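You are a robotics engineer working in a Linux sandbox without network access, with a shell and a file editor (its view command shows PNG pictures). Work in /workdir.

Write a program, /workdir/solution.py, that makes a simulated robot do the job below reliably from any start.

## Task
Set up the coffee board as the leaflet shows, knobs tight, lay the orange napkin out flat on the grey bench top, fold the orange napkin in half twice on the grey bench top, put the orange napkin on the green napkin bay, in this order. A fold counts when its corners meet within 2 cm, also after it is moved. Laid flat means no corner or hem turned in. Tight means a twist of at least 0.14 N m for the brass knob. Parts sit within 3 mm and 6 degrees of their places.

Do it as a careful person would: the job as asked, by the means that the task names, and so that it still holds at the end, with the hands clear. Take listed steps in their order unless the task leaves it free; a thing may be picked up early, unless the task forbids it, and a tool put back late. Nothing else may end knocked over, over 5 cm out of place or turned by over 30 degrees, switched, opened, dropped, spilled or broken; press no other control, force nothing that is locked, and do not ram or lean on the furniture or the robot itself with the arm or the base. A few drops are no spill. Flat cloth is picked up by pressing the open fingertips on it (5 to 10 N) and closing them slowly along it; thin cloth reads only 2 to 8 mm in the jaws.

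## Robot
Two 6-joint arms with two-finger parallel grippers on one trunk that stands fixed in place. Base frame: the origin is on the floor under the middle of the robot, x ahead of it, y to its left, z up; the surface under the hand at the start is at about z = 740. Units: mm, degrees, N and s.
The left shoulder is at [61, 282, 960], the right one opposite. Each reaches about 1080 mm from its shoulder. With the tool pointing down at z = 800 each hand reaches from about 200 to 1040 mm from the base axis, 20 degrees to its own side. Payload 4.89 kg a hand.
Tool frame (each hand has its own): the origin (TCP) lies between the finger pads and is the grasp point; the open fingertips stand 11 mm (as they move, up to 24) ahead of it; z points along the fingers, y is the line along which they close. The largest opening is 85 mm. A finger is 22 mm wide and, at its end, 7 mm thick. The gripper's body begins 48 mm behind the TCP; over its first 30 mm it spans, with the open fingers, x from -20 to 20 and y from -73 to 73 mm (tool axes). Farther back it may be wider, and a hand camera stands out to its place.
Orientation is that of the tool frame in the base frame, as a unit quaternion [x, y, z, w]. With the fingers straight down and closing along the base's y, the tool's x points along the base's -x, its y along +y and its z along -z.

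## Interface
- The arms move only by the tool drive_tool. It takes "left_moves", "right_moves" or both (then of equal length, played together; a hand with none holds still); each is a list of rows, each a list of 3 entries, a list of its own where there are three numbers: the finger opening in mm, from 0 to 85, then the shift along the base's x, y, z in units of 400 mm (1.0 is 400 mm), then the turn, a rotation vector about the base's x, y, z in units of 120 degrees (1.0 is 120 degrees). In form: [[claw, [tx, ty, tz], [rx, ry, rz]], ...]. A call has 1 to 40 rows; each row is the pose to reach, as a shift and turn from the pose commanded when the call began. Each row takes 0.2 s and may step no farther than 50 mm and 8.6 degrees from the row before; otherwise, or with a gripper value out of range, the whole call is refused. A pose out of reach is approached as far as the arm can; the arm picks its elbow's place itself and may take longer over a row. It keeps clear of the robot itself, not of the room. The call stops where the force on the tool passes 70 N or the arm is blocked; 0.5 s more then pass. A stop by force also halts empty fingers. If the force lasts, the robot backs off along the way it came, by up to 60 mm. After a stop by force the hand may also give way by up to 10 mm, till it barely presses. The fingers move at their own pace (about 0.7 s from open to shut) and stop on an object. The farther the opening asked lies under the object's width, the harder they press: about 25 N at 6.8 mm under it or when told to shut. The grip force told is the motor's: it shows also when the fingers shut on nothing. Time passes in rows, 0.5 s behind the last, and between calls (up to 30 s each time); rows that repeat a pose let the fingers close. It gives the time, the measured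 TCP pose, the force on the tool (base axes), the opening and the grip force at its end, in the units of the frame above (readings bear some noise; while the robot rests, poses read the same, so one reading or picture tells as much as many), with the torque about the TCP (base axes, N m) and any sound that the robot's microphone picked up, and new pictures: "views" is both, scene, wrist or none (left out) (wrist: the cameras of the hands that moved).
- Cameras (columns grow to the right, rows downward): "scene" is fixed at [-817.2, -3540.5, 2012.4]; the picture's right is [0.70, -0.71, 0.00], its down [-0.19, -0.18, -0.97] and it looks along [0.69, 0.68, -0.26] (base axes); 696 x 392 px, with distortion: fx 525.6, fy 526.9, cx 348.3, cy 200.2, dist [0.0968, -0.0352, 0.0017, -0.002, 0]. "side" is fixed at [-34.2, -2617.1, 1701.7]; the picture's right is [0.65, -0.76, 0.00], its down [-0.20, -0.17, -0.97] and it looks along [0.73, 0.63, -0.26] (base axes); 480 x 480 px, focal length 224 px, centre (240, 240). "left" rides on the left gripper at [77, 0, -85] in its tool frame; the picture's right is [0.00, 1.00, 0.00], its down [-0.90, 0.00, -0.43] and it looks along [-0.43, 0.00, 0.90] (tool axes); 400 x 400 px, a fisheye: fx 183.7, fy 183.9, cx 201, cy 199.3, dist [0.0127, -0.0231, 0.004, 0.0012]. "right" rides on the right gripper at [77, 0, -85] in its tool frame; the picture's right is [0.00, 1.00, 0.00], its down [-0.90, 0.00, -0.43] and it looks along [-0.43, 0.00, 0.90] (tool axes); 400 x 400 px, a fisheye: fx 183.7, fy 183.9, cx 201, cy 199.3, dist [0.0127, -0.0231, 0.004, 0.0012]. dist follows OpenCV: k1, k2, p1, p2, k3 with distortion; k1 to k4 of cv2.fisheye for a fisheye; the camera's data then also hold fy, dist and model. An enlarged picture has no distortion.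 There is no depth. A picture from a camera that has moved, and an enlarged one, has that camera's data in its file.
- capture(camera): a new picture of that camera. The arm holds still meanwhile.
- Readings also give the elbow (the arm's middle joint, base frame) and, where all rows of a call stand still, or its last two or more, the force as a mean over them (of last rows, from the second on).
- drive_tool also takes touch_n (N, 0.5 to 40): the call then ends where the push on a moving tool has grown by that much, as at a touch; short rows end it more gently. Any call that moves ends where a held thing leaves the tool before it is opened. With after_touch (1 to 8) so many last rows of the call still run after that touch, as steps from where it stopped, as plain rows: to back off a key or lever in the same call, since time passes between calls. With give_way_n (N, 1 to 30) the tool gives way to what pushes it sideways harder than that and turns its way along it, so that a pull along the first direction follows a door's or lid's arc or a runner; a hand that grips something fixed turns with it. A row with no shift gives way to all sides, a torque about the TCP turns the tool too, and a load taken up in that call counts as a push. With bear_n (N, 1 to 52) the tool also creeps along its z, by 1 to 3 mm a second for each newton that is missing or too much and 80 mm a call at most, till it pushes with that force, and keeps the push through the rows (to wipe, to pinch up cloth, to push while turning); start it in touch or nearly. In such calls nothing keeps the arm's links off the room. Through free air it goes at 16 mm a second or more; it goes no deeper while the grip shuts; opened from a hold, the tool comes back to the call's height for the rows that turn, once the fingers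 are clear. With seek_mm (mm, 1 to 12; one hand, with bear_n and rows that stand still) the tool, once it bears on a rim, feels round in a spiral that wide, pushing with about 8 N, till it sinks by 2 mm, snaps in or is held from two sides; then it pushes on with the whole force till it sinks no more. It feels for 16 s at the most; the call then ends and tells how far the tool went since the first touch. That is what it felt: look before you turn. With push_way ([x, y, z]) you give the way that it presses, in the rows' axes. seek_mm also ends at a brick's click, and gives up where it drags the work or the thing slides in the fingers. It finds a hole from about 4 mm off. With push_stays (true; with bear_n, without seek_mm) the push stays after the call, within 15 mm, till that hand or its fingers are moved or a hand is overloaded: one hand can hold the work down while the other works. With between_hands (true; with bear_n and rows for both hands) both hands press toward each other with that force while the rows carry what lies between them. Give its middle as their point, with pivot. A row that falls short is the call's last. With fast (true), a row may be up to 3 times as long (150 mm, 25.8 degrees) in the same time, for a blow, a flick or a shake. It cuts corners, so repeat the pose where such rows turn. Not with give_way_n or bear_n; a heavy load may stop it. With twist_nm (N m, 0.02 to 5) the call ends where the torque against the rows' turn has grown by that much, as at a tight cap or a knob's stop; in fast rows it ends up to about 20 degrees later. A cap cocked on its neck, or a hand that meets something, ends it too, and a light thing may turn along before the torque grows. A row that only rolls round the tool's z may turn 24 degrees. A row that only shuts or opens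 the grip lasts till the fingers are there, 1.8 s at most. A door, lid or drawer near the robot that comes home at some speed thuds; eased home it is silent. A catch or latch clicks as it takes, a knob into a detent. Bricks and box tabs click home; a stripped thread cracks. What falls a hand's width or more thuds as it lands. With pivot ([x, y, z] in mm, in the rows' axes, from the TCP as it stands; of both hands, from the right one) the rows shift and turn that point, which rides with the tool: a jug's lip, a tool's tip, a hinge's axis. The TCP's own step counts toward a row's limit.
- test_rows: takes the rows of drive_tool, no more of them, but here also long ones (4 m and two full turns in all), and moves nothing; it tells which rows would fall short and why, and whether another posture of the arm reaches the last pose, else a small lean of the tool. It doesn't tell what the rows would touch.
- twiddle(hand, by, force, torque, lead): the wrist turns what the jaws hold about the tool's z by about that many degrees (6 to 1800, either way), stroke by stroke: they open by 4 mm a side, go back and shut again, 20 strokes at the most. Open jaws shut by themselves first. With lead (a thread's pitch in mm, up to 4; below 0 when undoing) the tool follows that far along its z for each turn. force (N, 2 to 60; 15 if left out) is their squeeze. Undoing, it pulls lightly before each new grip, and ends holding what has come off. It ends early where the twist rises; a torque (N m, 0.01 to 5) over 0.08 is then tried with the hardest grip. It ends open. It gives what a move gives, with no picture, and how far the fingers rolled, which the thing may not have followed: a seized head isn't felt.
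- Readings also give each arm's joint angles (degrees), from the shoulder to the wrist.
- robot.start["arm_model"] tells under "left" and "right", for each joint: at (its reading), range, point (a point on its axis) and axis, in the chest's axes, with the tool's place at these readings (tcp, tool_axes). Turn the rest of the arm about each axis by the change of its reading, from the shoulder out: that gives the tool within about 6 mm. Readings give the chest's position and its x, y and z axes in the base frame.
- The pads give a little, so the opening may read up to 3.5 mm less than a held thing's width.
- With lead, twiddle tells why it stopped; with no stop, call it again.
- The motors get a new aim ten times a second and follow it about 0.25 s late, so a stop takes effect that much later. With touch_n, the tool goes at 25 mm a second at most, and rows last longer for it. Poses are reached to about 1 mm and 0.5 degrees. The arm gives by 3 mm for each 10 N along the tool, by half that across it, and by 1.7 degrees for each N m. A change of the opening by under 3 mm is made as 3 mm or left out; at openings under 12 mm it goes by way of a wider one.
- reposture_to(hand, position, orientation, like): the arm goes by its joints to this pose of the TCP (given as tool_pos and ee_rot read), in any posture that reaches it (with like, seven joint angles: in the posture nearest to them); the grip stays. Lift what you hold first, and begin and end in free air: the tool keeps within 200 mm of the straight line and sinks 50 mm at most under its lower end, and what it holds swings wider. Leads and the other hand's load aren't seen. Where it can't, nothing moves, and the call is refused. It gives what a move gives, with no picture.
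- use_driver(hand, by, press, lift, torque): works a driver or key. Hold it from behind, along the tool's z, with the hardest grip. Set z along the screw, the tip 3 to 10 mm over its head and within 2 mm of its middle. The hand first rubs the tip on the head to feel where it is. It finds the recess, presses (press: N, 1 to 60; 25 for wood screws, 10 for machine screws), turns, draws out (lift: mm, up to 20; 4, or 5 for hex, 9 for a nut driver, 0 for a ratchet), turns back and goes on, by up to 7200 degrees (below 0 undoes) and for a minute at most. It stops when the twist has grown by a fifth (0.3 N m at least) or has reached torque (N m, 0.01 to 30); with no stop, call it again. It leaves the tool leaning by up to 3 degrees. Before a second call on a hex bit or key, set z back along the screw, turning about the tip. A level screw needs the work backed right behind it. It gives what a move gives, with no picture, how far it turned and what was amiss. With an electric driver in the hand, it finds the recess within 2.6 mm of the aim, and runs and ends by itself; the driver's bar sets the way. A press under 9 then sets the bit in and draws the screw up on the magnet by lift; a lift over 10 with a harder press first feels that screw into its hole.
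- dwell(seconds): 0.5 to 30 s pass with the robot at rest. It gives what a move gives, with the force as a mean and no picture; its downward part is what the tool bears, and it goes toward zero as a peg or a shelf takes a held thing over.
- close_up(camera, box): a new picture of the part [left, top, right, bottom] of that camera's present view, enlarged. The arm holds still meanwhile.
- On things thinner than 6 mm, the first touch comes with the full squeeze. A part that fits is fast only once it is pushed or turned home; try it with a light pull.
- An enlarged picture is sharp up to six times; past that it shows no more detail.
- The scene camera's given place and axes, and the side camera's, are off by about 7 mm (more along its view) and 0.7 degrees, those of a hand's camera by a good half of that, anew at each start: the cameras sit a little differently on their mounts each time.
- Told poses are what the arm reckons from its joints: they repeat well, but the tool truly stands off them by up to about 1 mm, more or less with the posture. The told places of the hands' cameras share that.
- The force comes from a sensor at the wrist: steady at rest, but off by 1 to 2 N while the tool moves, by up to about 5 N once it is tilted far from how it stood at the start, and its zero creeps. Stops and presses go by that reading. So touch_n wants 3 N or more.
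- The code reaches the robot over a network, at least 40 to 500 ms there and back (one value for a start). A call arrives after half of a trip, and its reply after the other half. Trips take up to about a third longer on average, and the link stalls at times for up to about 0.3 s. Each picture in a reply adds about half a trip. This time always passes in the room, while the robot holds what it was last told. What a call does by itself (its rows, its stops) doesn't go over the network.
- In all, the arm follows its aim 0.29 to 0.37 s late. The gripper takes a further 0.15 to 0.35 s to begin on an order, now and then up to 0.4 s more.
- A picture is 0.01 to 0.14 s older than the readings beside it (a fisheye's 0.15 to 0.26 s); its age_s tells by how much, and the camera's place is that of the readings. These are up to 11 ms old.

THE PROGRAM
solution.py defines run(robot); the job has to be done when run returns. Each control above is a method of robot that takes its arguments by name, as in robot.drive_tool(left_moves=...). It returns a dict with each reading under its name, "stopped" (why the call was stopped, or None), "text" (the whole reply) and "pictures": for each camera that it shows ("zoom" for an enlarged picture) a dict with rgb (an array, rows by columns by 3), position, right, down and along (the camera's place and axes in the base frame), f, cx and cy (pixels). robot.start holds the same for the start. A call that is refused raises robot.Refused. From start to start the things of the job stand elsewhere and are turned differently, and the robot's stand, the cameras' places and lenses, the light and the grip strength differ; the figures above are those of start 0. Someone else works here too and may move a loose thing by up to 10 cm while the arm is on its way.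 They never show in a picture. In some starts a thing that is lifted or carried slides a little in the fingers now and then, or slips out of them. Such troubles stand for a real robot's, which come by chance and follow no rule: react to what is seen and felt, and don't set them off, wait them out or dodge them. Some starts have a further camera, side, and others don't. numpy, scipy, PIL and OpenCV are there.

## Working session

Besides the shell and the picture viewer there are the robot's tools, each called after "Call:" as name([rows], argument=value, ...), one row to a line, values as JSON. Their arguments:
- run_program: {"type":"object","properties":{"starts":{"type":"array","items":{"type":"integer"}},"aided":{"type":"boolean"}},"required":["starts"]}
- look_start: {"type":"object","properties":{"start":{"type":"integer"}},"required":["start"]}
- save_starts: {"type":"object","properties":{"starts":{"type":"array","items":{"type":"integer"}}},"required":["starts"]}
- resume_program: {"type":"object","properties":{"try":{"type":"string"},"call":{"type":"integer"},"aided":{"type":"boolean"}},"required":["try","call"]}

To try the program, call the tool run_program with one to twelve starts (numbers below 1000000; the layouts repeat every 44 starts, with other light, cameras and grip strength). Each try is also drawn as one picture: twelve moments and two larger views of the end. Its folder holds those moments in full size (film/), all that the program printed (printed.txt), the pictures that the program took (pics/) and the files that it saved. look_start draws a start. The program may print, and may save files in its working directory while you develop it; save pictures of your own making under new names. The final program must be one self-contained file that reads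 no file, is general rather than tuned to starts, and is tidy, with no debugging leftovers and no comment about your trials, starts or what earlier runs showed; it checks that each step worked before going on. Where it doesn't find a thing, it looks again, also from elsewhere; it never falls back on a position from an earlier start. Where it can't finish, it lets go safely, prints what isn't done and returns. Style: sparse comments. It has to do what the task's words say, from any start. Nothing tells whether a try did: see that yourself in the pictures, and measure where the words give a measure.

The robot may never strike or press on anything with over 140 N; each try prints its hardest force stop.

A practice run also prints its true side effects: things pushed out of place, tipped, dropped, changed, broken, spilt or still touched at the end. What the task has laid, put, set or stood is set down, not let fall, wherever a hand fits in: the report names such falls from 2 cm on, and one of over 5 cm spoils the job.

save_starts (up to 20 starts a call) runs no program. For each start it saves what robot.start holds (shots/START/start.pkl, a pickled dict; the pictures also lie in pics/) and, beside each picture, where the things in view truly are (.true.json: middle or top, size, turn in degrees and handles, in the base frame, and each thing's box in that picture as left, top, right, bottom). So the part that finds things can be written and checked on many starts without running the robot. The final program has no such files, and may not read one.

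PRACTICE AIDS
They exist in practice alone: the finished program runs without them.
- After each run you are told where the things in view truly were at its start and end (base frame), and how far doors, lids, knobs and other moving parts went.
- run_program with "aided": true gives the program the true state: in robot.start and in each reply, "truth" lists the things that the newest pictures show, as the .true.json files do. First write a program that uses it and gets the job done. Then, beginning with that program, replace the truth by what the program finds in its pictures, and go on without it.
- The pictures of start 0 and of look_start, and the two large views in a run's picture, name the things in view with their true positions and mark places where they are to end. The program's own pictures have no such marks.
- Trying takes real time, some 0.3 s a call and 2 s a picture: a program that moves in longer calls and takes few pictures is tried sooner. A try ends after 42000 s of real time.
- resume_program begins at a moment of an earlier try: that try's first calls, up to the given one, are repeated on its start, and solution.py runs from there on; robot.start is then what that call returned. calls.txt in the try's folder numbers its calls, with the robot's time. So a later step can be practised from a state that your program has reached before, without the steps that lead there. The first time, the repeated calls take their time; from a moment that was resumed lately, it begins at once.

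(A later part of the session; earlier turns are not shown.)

```bash
cd /workdir && cat src/i_napkin.py; cat dev/n3.py; cat dev/st3.py
```

```text
# ---------------------------------------------------------------- laying the napkin flat

def workplace(scene):
    """The middle of the bare bench beside the board, where both hands reach."""
    return np.array([scene.front + 165, scene.one(BOARD).place.pos[1] - 390, BENCH])


def nip(sheet, index, other, hand):
    """Point and yaw for a pinch with one finger on this tip of the outline and one as near as may be on the hem."""
    line = sheet.outline
    inward = unit(sum(unit(line[(index + by) % len(line)] - line[index]) for by in (-12, -7, 7, 12)))
    outer = line[index] + 11 * inward
    turns = np.arange(-75, 76, 5.0)
    bearings = heading(line[other] - line[index]) + turns
    firm = np.min([sheet.depth(outer + by * way(bearings)) for by in (25, 47)], 0)
    cramped = np.maximum(84 + 23.5 * np.cos(np.radians(turns)) - norm(line[other] - line[index]) / 2, 0)
    bearing = bearings[(np.minimum(firm, 9) - np.abs(turns) / 12 - cramped / 2).argmax()]
    return outer + 23.5 * way(bearing), wrap(bearing + 90 * hand.side)


def choose_hem(sheet, tried, chance):
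    """The two tips of the outline that most likely end one hem, the left one first."""
    line, (index, angles), options = sheet.outline, sheet.tips(), []
    for (a, angle_a), (b, angle_b) in itertools.permutations(zip(index, angles), 2):
        steps, chord = (b - a) % len(line), norm(line[a] - line[b])
        length = norm(np.diff(line[np.linspace(a, a + steps, 9).astype(int) % len(line)], axis=0)).sum()
        between = angles[((index - a) % len(line) > 0) & ((index - a) % len(line) < steps)]
        cost = (max(angle_a - 95, 0) + max(angle_b - 95, 0)) / 25 + np.maximum(135 - between, 0).sum() / 30
        cost += max(length - 285, 0) / 25 + max(255 - length, 0) / 60 + (length - chord) / 50
        cost += 1.5 * all(norm(tried - line[k]).min() < 55 for k in (a, b)) + max(205 - chord, 0) / 12
        cost += np.interp(sheet.share, (0.4, 0.8), (0.2, 4)) * (abs(line[a, 1] - line[b, 1]) < 0.43 * chord)
        options.append((cost + chance.uniform(0, 0.4), *sorted((a, b), key=lambda k: -line[k, 1])))
    if not options:
        raise Trouble("the napkin shows no corners")
    log('  hem', [(round(float(c), 1), line[a, :2].astype(int).tolist(), line[b, :2].astype(int).tolist()) for c, a, b in sorted(options)[:2]])  #dev
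    return min(options)[1:]


def roomy(scene, pins, opening):
    """Whether both hands can stand upright on these points together."""
    poses = {hand: (fingertips(point, 4), (yaw, 0)) for hand, (point, yaw) in pins.items()}
    return hands_apart(poses, opening) > 0 and all(
        hand.reaches(pos + 60 * UP, turn) and pos[0] > scene.front + 14 and scene.crowding(body(hand, pos, turn, opening)) < 0.3
        for hand, (pos, turn) in poses.items())


def farthest(scene, ys, height):
    """How far ahead both hands can hold the napkin at this height."""
    x = scene.front + 295
    while not all(hand.reaches(fingertips((x, y), height), (0, 0)) for hand, y in zip(scene.bot.hands, ys)) and x > 600:
        x -= 5
    return x


def lay_out(scene, sheet, tried, chance):
    """Lifts the napkin by two of its tips, draws it tight and lays it down trailing; tells where the tips now lie."""
    bot, front = scene.bot, scene.front
    ends = choose_hem(sheet, tried, chance)
    nips = {hand: nip(sheet, end, other, hand) for hand, end, other in zip(bot.hands, ends, ends[::-1])}
    left, right = sheet.outline[list(ends)]
    facing = heading(left - right) - 90
    ahead = (sheet.middle - left) @ way(facing) > 0
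    sketch(scene, sheet, 'round', [point for point, _ in nips.values()])  #dev
    if abs(facing) > 65 or not roomy(scene, nips, 40):
        goal = workplace(scene)
        squared = {hand: (goal + spin(-facing).apply(point - sheet.middle), yaw - facing) for hand, (point, yaw) in nips.items()}
        if norm(goal - sheet.middle) < 120 and not roomy(scene, squared, 44):
            hand = bot.hands[sheet.angles(24)[list(ends)].argmin()]
            pinch(scene, {hand: nips[hand]}, 40)
            put_down(scene)
            return np.zeros((1, 3))
        slide(scene, sheet, sheet.middle, goal, -facing)
        return goal + spin(-facing).apply(tried - sheet.middle)
    pinch(scene, nips, 40)
    for hand in [hand for hand in bot.hands if not has_cloth(hand)]:
        point, yaw = nips[hand]
        point = point + 8 * unit(sheet.middle - point)
        if hands_apart({hand: (fingertips(point), (yaw, 0)), hand.other: (hand.other.pos, hand.other.turn)}, 28) > 0:
            pinch(scene, {hand: (point, yaw)}, 56)
    check_cloth(bot.hands)
    held(scene, 'pinched')  #dev
    middle, left_y = (bot.left.pos + bot.right.pos) / 2, workplace(scene)[1] + 100
    apart = norm((bot.left.pos - bot.right.pos)[:2])
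    y = left_y - max(apart / 2, 130)
    carry(bot, [(min(middle[0], front + 200), min(middle[1], y), 150), (front + 150, y, 310)])
    apart += tauten(bot, 360 - apart)
    check_cloth(bot.hands)
    y, ys = left_y - apart / 2, (left_y, left_y - apart)
    if ahead:
        x = farthest(scene, ys, 255)
        carry(bot, [(x - 30, y, 300), (x, y, 255), (x, y, 255), (front + 40, y, 3)], step=25)
    else:
        x = farthest(scene, ys, 3)
        carry(bot, [(front - 40, y, 310), (front - 40, y, 130), (front + 50, y, 50), (x - 50, y, 20), (x, y, 3)], step=30)
    held(scene, 'laid')  #dev
    claws = [0] * 3 + [12] * 2 + list(range(16, 41, 4)) + [40] * 2
    bear({hand: [(claw, way(hand.turn[0] + 90 * hand.side) * claw / 2, 0) for claw in claws] for hand in bot.hands}, 4)
    lift_off(bot.hands)
    scene.napkin = at((workplace(scene)[0], y), BENCH)
    return np.array([at(hand.pos + [0, 15 * hand.side, 0], BENCH) for hand in bot.hands])


def span(ends):
    return norm((ends[0] - ends[1])[:2])


def stretch(scene, sheet, ends, length, turn=False):
    """Draws two corners apart, which takes out ripples and skew; if asked, then turns the napkin clockwise by a quarter."""
    ends = np.array([at(end, BENCH) for end in ends])
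    middle, points = ends.mean(0), ends + 22 * unit(sheet.middle - ends)
    gain = unit(ends - ends[::-1]) * np.clip((length - span(ends)) / 2, 4, 28)
    goal = workplace(scene) - [0, 35, 0]
    angle, shift = (-90 - sheet.place.yaw, goal - middle) if turn else (0.0, np.zeros(3))
    steps = [(s, 0.0) for s in ramp(norm(gain[0]) / 4)[:-2]] + [(1.0, s) for s in ramp(24)[3:] if turn or s == 1]
    paths = [[middle + s * shift + spin(s * angle).apply(point + drawn * own - middle) for drawn, s in steps]
             for point, own in zip(points, gain)]
    turns = [s * angle for _, s in steps]
    if abs(sheet.place.yaw) < 25 and all(roomy(scene, {hand: (path[k], turns[k] - angle / 2) for hand, path in zip(scene.bot.hands, paths)}, 16)
                                         for k in range(0, len(steps), 2)):
        pull(scene, paths, turns)
        scene.napkin = middle + shift
        return True
    slide(scene, sheet, sheet.middle, goal, -sheet.place.yaw)
    return False


def look_on_bench(scene, reach=240):
    """Looks at the napkin, after drawing it back if it hangs over the bench's edge."""
    for _ in range(4):
        sheet = look(scene, reach)
        if not sheet.overhangs:
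            break
        slide(scene, sheet, sheet.middle, sheet.middle + [65, 0, 0])
    return sheet


def faults(sheet, corners):
    """By how many mm the hems and corners, and the diagonals, fall short of a flat napkin's."""
    sides, diagonals = norm((corners - np.roll(corners, 1, 0))[:, :2]), norm((corners[:2] - corners[2:])[:, :2])
    log('   est', sides.round(), diagonals.round(), sheet.chamfers().round())  #dev
    return max(260 - sides.min(), sheet.chamfers().max() - 7.5, 200 * (0.95 - sheet.share)), 368 - diagonals.min()


def flatten(scene):
    """Lays the napkin out until it shows four corners, then stretches it and wipes out one hem after another."""
    tried, chance = np.zeros((1, 3)), np.random.default_rng(int(scene.bot.now["time"]))
    touches, stalls, turned, drawn = 0, 0, False, False
    for attempt in range(70):
        try:
            sheet = look_on_bench(scene)
            side, angle = sheet.squareness()
            sketch(scene, sheet, 'look')  #dev
            if sheet.share > 0.68 and side > 190 and angle < 150:
                corners = sheet.corners()
                tucked, skewed = np.array(faults(sheet, corners)) > max(attempt - 32, 0) / 4
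                if not tucked and not skewed:
                    return
                if touches < 14 and (touches or sheet.share > 0.84 or stalls > 1):
                    hem = min([0, 3], [1, 2], key=lambda pair: span(corners[pair]))
                    if touches and not drawn and span(corners[hem]) < 258 and sheet.chamfers()[hem].max() < 7.5:
                        stretch(scene, sheet, corners[hem], SIDE + 8)
                        drawn = True
                    elif turned and tucked and abs(sheet.place.yaw) < 15:
                        wipe_hem(scene, sheet)
                        turned = False
                    elif tucked and touches:
                        turned, drawn = stretch(scene, sheet, corners[::2], SIDE * 2 ** 0.5, True), False
                    else:
                        stretch(scene, sheet, min(corners[::2], corners[1::2], key=span), SIDE * 2 ** 0.5)
                    touches, tried = touches + 1, np.zeros((1, 3))
                    continue
                stalls += 1
            touches, turned, drawn, tried = 0, False, False, lay_out(scene, sheet, tried, chance)
        except Trouble:
            log(' trouble', why())  #dev
            put_down(scene)
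    raise Lost("the napkin would not lie flat")


def put_down(scene):
    """Lays whatever of the napkin one hand still holds out lengthwise, and gets the hands clear."""
    holding = [hand for hand in scene.bot.hands if has_cloth(hand)][-1:]
    for hand in [hand for hand in scene.bot.hands if hand not in holding]:
        hand.go((None, None, max(hand.claw, 30)), (None,), (None,), (None,))
        below = hand.pos[0] < scene.front + 20 and hand.pos[2] < BENCH + 60
        back = hand.pos + ([-15, 60 * hand.side, 0] if below else [0, 25 * hand.side, 0] - hand.rot.apply(50 * UP))
        hand.go((back,), (at(back, max(back[2], 900)),), (at(back, max(back[2], 960)), (0, 0, 0)), step=25)
    for hand in holding:
        scene.napkin = workplace(scene)
        hand.go((at(hand.pos, max(hand.pos[2], 900)), (0, 0, 0)))
        hand.go((within_reach(hand, fingertips(hand.pos, 400), (0, 0)),))
        park(scene, hand.other)
        hand.go(*[(within_reach(hand, fingertips(scene.napkin + [x, y * hand.side, 0], height), (0, 0)),)
                  for x, y, height in ((-115, -150, 400), (-115, -150, 345), (110, 100, 12))],
                (None, None, 30), (None,), (None,), (None,), step=35)
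        hand.go((hand.pos + 100 * UP,), step=20)


# ---------------------------------------------------------------- folding and stowing it

# The upper layers creep back when they are let go and carried, so each hand lays them this much farther in each fold.
CREEP = np.array([[(1, 0, 0), (5, 0, 0)], [(-2.5, 6.5, 0), (-2.5, 6.5, 0)]])


def folding_line(scene):
    """The y at which the napkin can be folded without the left arm coming near the coffee things."""
    left, board = scene.bot.left, scene.one(BOARD).place.pos[1]
    for y in np.arange(board - 480, board - 601, -10):
        pos, turn, _ = sidelong(left, (scene.front + 185, y + 110), 17, 1)
        if min(arm_room(scene, left, pos - frame(*turn).apply(back * UP), turn) for back in (0, 50)) > 8:
            break
    return y


def has_folds(sheet, count):
    """Whether the outline is that of a napkin neatly folded so many times."""
    sizes = np.sort(sheet.size) - [(SIDE, SIDE), (SIDE / 2, SIDE), (SIDE / 2, SIDE / 2)][count]
    return (np.abs(sizes) < 18).all() and sheet.share * SIDE ** 2 > 0.84 * sheet.size.prod()


def offer(scene, sheet, folds, hems, y):
    """Turns the loose corners the given way and slides the near ones over the bench's edge; tells where all four lie."""
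    for attempt in range(5):
        scene.hems = hems + sheet.place.yaw + 90 * round((scene.hems - hems - sheet.place.yaw) / 90) if folds else sheet.place.yaw
        turn = wrap(hems - scene.hems)
        depth = sheet.size[round((turn + sheet.place.yaw) / 90) % 2]
        goal = at((scene.front + 28 + depth / 2, y), BENCH)
        if abs(turn) < 3 + attempt and (np.abs(goal - sheet.place.pos) < (30, 15, 1)).all():
            break
        slide(scene, sheet, sheet.place.pos, goal, turn)
        sheet = look_on_bench(scene, (240, 200, 160)[folds])
        sketch(scene, sheet, 'lined')  #dev
        if not has_folds(sheet, folds):
            raise Trouble("the napkin lost its shape on the way")
    corners = sheet.corners()
    shift = [scene.front - 18 - corners[[0] if folds == 2 else [0, 3], 0].mean(), 0, 0]
    slide(scene, sheet, sheet.place.pos, sheet.place.pos + shift, -np.clip(sheet.place.yaw, -4, 4))
    corners = sheet.place.pos + shift + spin(-np.clip(sheet.place.yaw, -4, 4)).apply(corners - sheet.place.pos)
    judge(scene, 'edge', corners)  #dev
    return corners


def far_corners(scene, expected):
    """Where the far corners lie, as seen by the hands that hold the near ones."""
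    area = np.concatenate([ring(corner, 70, 8) for corner in expected])
    sheet = Sheet(scene, [close_up(hand, area) for hand in scene.bot.hands], expected.mean(0), 230)
    corners = np.array([sheet.corner(guess, outward) for guess, outward in zip(expected, unit(QUARTERS[1:3]))])
    sketch(scene, sheet, 'far', corners)  #dev
    judge(scene, 'expected', expected)  #dev
    judge(scene, 'far', corners)  #dev
    return corners


def fold(scene, sheet, folds):
    """Takes the near corners by their faces and turns them over onto the far ones."""
    hands = scene.bot.hands
    corners = offer(scene, sheet, folds, 90 * folds, folding_line(scene) + 64 * folds)
    near, far = corners[[0, 3]], corners[[1, 2]]
    tips = np.array(list(scoop(scene, dict(zip(hands, near)), 26 - 2 * folds).values()))
    held(scene, 'scooped')  #dev
    beyond = (near - tips) * [-1, 1, 0] - CREEP[folds]
    tips[:, 1] -= np.array([0.5, -0.5]) * (3 + 6 * folds)  # a taut hem would spring aside when it is let go

    def swing(spots, stops, step=25):
        move({hand: [sidelong(hand, spot + [x, 0, 0], height, flip) for x, height, flip in stops] + [(None,)]
              for hand, spot in zip(hands, spots)}, step=step)
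        check_cloth(hands)

    def landing(far):
        spots = far - beyond
        spots[:, 1] -= np.array([0.5, -0.5]) * max((spots - tips)[0, 1] - (spots - tips)[1, 1], 0)
        return spots * [1, 1, 0]

    swing(tips, [(0, 40, 0.08), (2, 90, 0.25), (2, 130, 0.44)])
    far = np.array([at(corner, BENCH) for corner in far]) - [58 + 18 * folds, 0, 0]
    swing(landing(far), [(-95, 118, 0.61), (-65, 100, 0.72)], 16)
    far = far_corners(scene, far)
    spots = landing(far)
    swing(spots, [(-45, 82, 0.78), (-12, 40, 0.94), (-3, 24, 1), (0, 17, 1)], 16)
    held(scene, 'placed')  #dev
    for hand, spot in zip(hands, spots):
        slip_out(hand, sidelong(hand, spot, 17, 1, 18))
        held(scene, 'out')  #dev
    stand_up(hands)
    scene.napkin, scene.hems = at(far.mean(0) - [65, 0, 0], BENCH), 45.0 * folds
    held(scene, 'free')  #dev


def hanging(point, rise, reach=168.0):
    """The stop that holds the folded napkin's diagonal at this rise over the point that its closed corner lies on."""
    diagonal = way(-45)
    rot = Rot.from_rotvec(np.cross(UP, diagonal) * np.interp(rise, (5, 90), (45, 88)), degrees=True) * frame(-76, 90, -90)
    *turn, roll = turn_of(rot)
    pad = point + reach * (UP * np.sin(np.radians(rise)) - diagonal * np.cos(np.radians(rise))) + 14 * way(-135)
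    return pad - rot.apply(tip(0) * UP), (*turn, wrap(roll + 90) - 90)


def stow(scene, sheet):
    """Carries the folded napkin by its four loose corners and lays it in the bay."""
    hand, board = scene.bot.left, scene.one(BOARD)
    recheck_board(scene, hand)
    corners = offer(scene, sheet, 2, 135, workplace(scene)[1])
    length = norm((corners[0] - corners[2])[:2])
    scoop(scene, {hand: corners[0]}, 28)
    held(scene, 'scooped')  #dev
    start, reach = at(corners[0] + length * way(-45), BENCH), length - 24
    end = board.place.world(BAY) + length / 2 * way(-45) + [13, -15, 0]
    over = at((scene.front + 70, end[1]), BENCH + 90)
    move({hand: [hanging(start, rise, reach) for rise in (10, 25, 45, 65, 80)] + [hanging(start + 80 * UP, 80, reach)]}, step=22)
    check_cloth([hand])
    held(scene, 'hanging')  #dev
    move({hand: [hanging(point, 80, reach) for point in (over, end + 80 * UP, end + 20 * UP)] + [(None,)] * 3}, step=35)
    check_cloth([hand])
    move({hand: [hanging(end + drag * way(-45), rise, reach) for rise, drag in ((72, 12), (55, 12), (38, 9), (20, 5), (5, 0))]
          + [(None,)]}, step=14)
    held(scene, 'placed')  #dev
    slip_out(hand, (hand.pos + 7 * UP, None, 20))
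    stand_up([hand])
    held(scene, 'free')  #dev


def look_in_bay(scene):
    """The napkin as it lies in the bay, or None."""
    hand, board = scene.bot.left, scene.one(BOARD)
    look_over(scene, hand, board.place.world(BAY), z=1000)
    view = close_up(hand, ring(board.place.world(BAY), 135))
    try:
        sheet = Sheet(scene, [view], board.place.world(BAY), 140, board)
    except Trouble:
        return None
    sketch(scene, sheet, 'bay')  #dev
    log('  bay', board.place.local(sheet.place.pos) - BAY, sheet.overhangs)  #dev
    return sheet


def corners_meet(scene, sheet, bearing, limit):
    """Whether the loose corners that point this way lie within the limit; if not, they get a second look after a press."""
    hand, outward = scene.bot.hands[int(wrap(bearing) < 0)], way(bearing + sheet.place.yaw)
    corner = at(sheet.corner(sheet.outline[(sheet.outline @ outward).argmax()], outward), sheet.level) - 12 * outward
    for yaws in ((), wrap(bearing, 180) * np.array([1, -1])):
        for yaw in yaws:
            touch_down(scene, {hand: (corner - 10 * outward, yaw)}, 16, level=sheet.level - BENCH + 2)
            bear({hand: [(16, np.zeros(3), 0)] * 5}, 5)
            lift_off([hand], 45)
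            held(scene, 'pressed')  #dev
        bring(scene, {hand: (corner + 45 * way(bearing) + 50 * UP, (wrap(bearing - 180), 0))}, 85)
        if gape(close_up(hand, ring(corner + 2 * UP, 42)), corner, bearing) < limit:
            return True
    return False


def is_neat(scene, sheet, folds, leeway):
    """Whether the corners of the last fold meet."""
    loose = [(), (45, -45), (0,)][folds]
    bearings = [45 + 90 * round((scene.hems + by - 45 - sheet.place.yaw) / 90) for by in loose]
    return (folds < 2 or sheet.size.max() < 147 + leeway) and all(
        corners_meet(scene, sheet, bearing, 10 + 4 * folds + leeway) for bearing in bearings)


def lies_in_bay(scene, sheet):
    offset = norm((scene.one(BOARD).place.local(sheet.place.pos) - BAY)[:2]) if sheet else np.inf
    return offset < 22 and has_folds(sheet, 2) and sheet.size.max() < 151


def settle(scene, leeway):
    """Tells whether the napkin lies neatly in the bay; one that lies there badly is taken back to the bench."""
    hand, bay, sheet = scene.bot.left, scene.one(BOARD).place.world(BAY), look_in_bay(scene)
    if lies_in_bay(scene, sheet):
        neat, sheet = corners_meet(scene, sheet, 135, 16.5 + leeway), look_in_bay(scene)
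        if neat and lies_in_bay(scene, sheet):
            return True
    if sheet:
        spots = sheet.grid.points(BENCH)[sheet.mask]
        spot = spots[(np.minimum(sheet.depth(spots), 32) - norm(spots - bay - [0, 30, 0]) / 4).argmax()]
        pinch(scene, {hand: (spot, 0)}, 56, 16)
        check_cloth([hand])
        put_down(scene)
    return False


def fold_and_stow(scene):
    """Each step begins with a look; a napkin that has lost its shape, or whose corners gape, is laid flat anew."""
    scene.napkin, folds, leeway = scene.cloth.mean(0) if len(scene.cloth) else workplace(scene), None, 0.0
    scene.cloth = np.zeros((0, 3))
    for _ in range(40):
        try:
            if folds == 3:
                if settle(scene, leeway):
                    return
                folds, leeway = None, min(leeway + 1, 3.5)
            if folds is None:
                flatten(scene)
                log('FLAT', scene.bot.now['time'])  #dev
                folds = 0
            sheet = look_on_bench(scene, (240, 200, 160)[folds])
            sketch(scene, sheet, f'folds {folds}')  #dev
            if not has_folds(sheet, folds):
                folds = None
            elif not is_neat(scene, sheet, folds, leeway):
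                folds, leeway = None, min(leeway + 1, 3.5)
            elif folds < 2:
                fold(scene, sheet, folds)
                folds += 1
            else:
                stow(scene, sheet)
                folds = 3
        except Trouble:
            log(' trouble', why())  #dev
            put_down(scene)
    raise Lost("the napkin could not be folded neatly")
import traceback
def stroke(scene,sheet,corner,force,rows):
    outward=way(heading(corner-sheet.middle)); hand=scene.bot.hands[int(outward[1]<0)]
    yaw=wrap(heading(outward)-90,180); corner=sheet.outline[(sheet.outline@outward).argmax()]@outward*outward+corner-corner@outward*outward
    touch_down(scene,{hand:(corner-60*outward,yaw),hand.other:(corner-280*outward,wrap(heading(outward),180))},30)
    hand.other.shift([0,0,0],5,bear_n=3,push_stays=True)
    move({hand:[(fingertips(corner-16*outward,3,30),),(None,)]},step=5)
    if force: bear({hand:[(30,np.zeros(3),0)]*rows},force)
    else: hand.shift([0,0,0],rows)
    log('  stroke',force,rows,hand.force,hand.other.force); held(scene,'ironed')
    lift_off(scene.bot.hands); held(scene,'lifted')
def run(robot):
    key='113' if robot.start['time']<1700 else '142'
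    b,sc=restore(robot,STATES[key]); _CAP[0]=b.now['time']+260; sc.things.remove(sc.one(HOLDER))
    b.call('capture',camera='left'); sc.napkin=np.array(true(b,'orange napkin')[0]['own_corners']).mean(0)
    if key=='142':
        for h in b.hands: h.mount=np.zeros(6); balance(picture(h))
    K=[]
    try:
        def see(tag):
            sh=look_on_bench(sc); sketch(sc,sh,tag); E=sh.corners(); faults(sh,E); K.append(sh.chamfers().argmax()); k=K[0]
            h=b.hands[int(E[k,1]<sh.middle[1])]; o=heading(E[k]-sh.middle)
            bring(sc,{h:(E[k]+35*way(o)+50*UP,(wrap(o-180),0))},85); keep('kink',close_up(h,ring(E[k],45)))
            return sh,E[k]
        sh,c=see('look')
        for a in ((5,10),(5,40),(10,10)):
            stroke(sc,sh,c,*a); sh,c=see('look')
            if sh.share<.7: break
    except Exception as e: log('TROUBLE',traceback.format_exc())
STATES={'113': {'things': [('board', [705.51, 389.88, 740.0], -90.09), ('leaflet', [872.14, 71.81, 740.0], -84.03), ('bridge', [752.62, 296.82, 858.0], -90.36), ('filter', [752.87, 296.81, 876.0], -90.17), ('mug', [752.85, 296.55, 748.0], -90.04), ('glass', [647.27, 230.6, 748.0], -90.11), ('dripper', [753.11, 296.52, 856.5], -90.17), ('lid', [646.93, 358.25, 781.42], -90.2), ('milk pot', [646.13, 292.77, 748.0], -90.09), ('sugar pot', [647.08, 357.43, 748.0], -90.27), ('post holder', [681.25, -67.4, 740.0], 63.75), ('knob', [753.07, 354.08, 868.0], -90.13), ('knob', [752.68, 238.34, 868.0], -90.2), ('post', [754.68, 238.69, 748.0], -90.25), ('post', [754.62, 354.65, 748.0], -90.1)], 'fronts': [421.0], 'hands': [([3.14, 1.874, -1.898, 0.053, -0.355, 0.397], [242.46875, 234.46875, 216.75390625]), ([-1.125, 1.529, 7.547, -0.044, -0.167, 0.206], [252.15625, 240.8544921875, 221.0166015625])]}, '142': {'things': [('board',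 [752.61, 395.18, 740.0], -91.64), ('leaflet', [928.0, 117.88, 740.0], -83.3), ('bridge', [797.76, 300.97, 858.0], -91.54), ('filter', [797.5, 300.9, 876.0], -91.55), ('mug', [799.15, 301.5, 748.0], -88.73), ('glass', [691.44, 239.27, 748.0], -91.53), ('dripper', [798.91, 301.08, 856.5], -91.57), ('lid', [693.38, 364.97, 781.65], -91.6), ('milk pot', [691.72, 301.18, 748.0], -91.55), ('sugar pot', [693.41, 365.03, 748.0], -91.68), ('post holder', [937.84, -76.69, 740.0], 116.92), ('knob', [799.73, 358.79, 868.0], -91.58), ('knob', [797.26, 244.24, 868.0], -91.62), ('post', [798.68, 244.31, 748.0], -91.48), ('post', [800.0, 358.69, 748.0], -91.55)], 'fronts': [470.0], 'hands': [([-2.924, 1.482, -2.886, 0.156, 0.34, -0.033], [198.49365234375, 188.2568359375, 176.3720703125]), ([-1.534, 0.155, -1.647, -0.624, -0.661, 0.139], [209.328125, 210.771484375, 204.2783203125])]}}
```

```bash
cd /workdir; ls dev | tr '\n' ' '; cat dev/mk.sh dev/board.py dev/full.py dev/t36.py
```

```text
F.npy board.py c1.py c10.py c11.py c12.py c13.py c14.py c2.py c3.py c4.py c5.py c6.py c7.py c8.py c9.py cam.py cl.py col.py cx.py d1.py d2.py d3.py d4.py dab_old.py devhead.py ed.py f1.py f2.py f3.py f4.py f5.py ff.py final.py fl.py fs.py full.py g1.py g2.py ha.py ha2.py k1.py k10.py k2.py k3.py k4.py k5.py k6.py k7.py k8.py k9.py l1.py l2.py last.sh lay.py leaf.py leaflets.json leaflets.pkl lib.py m.png m0.png m2.png m4.png m8.png mb.py mg.py mk.sh mkstates.py mont.py mounts.pkl mp.py n1.py n2.py n3.py naph.py naps.py nl.sh ns.py old_cloth.py ov.py p1.py peek.py pf.py pf2.py pf3.py pf4.py pp.py pv.py pz.py q1.py reach.py s1.py shim.py sn1.py sn2.py sn3.py st.py st3.py states.py states2.py sumb.sh t1.py t2.py t20.py t21.py t22.py t3.py t30.py t31.py t32.py t33.py t34.py t35.py t36.py t37.py t38.py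 t4.py t40.py t41.py t5.py td.py tl.py u1.py u2.py u3.py u4.py u5.py u6.py u7.py u8.py x0.py x1.py xb.py #!/bin/bash
# usage: mk.sh experiment.py  -> solution.py = src + dev helpers + experiment
cd /workdir; cat src/*.py dev/devhead.py "$@" > solution.py; python3 -c "import ast;ast.parse(open('/workdir/solution.py').read())"; date
import traceback
def board_done(scene): pass
def run(robot):
    _CAP[0]=1300
    scene=Scene(Bot(robot))
    try:
        if not carry_out(scene,"board",survey,set_up_board): carry_out(scene,"letting go",let_go)
    except Exception as e: log('CRASH',traceback.format_exc()[-900:] if not isinstance(e,Capped) else 'capped')
import traceback
_run=run
def run(robot):
    _CAP[0]=1700
    try: _run(robot)
    except Exception as e: log('CRASH',traceback.format_exc()[-900:] if not isinstance(e,Capped) else 'capped')
exec(open('/workdir/dev/lib.py').read())
import ast
class R: pass
def scene_of(n):
    for f in sorted(glob.glob('runs/*/log.txt'))[::-1]:
        if int(f.split('start')[1].split('/')[0])%44!=n%44: continue
        L=[l for l in open(f) if l.startswith('STATE')]
        if L: break
    else: return None
    st=ast.literal_eval(L[0][6:])
    r=R(); r.start=pickle.load(open(f'shots/{n%44}/start.pkl','rb')); b=Bot(r); sc=Scene(b); K={k.name:k for k in COUNTS}
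    sc.things=[Thing(K[k],Place(p,y)) for k,p,y in st['things'] if k in('board','leaflet','post','mug')]; sc.fronts=st['fronts']; return sc
if __name__=='__main__':
  END=Kind('bridge',BRIDGE.edges,{},[(-45.2,0,70,34,0,10)],360,(49.6,1.5,(90,)))
  for n in range(44):
    sc=scene_of(n)
    if sc is None: continue
    B=sc.one(BOARD).place; gap=B.local(sc.one(LEAFLET).place.world([-340,0,0]))[1]-100; res=''
    for v,z,lean in ((115,11,-18),(-45,16,0),(-20,16,0)):
        for du in (-50,-30,-15,0,15,30,50):
            P=B*Place((92.5+du,v,z),Rot.from_euler('x',lean,degrees=True))
            t=Thing(BRIDGE.fallen if lean else BRIDGE,P); a=any(grips(sc,h,t,t.place,(0,15,-15,30,-30,45,-45)) for h in sc.bot.hands); b=False
            for e in (0,180):
                t=Thing(END,P*Place((0,0,0),e)*Place((45.2,0,0))); b|=any(grips(sc,h,t,t.place,(0,8,-8,15,-15,22,-22,30,-30,42,-42)) for h in sc.bot.hands)
            res+='-neB'[a+2*b]
        res+=' '
    print(n,round(gap),res,end=' | ')
```

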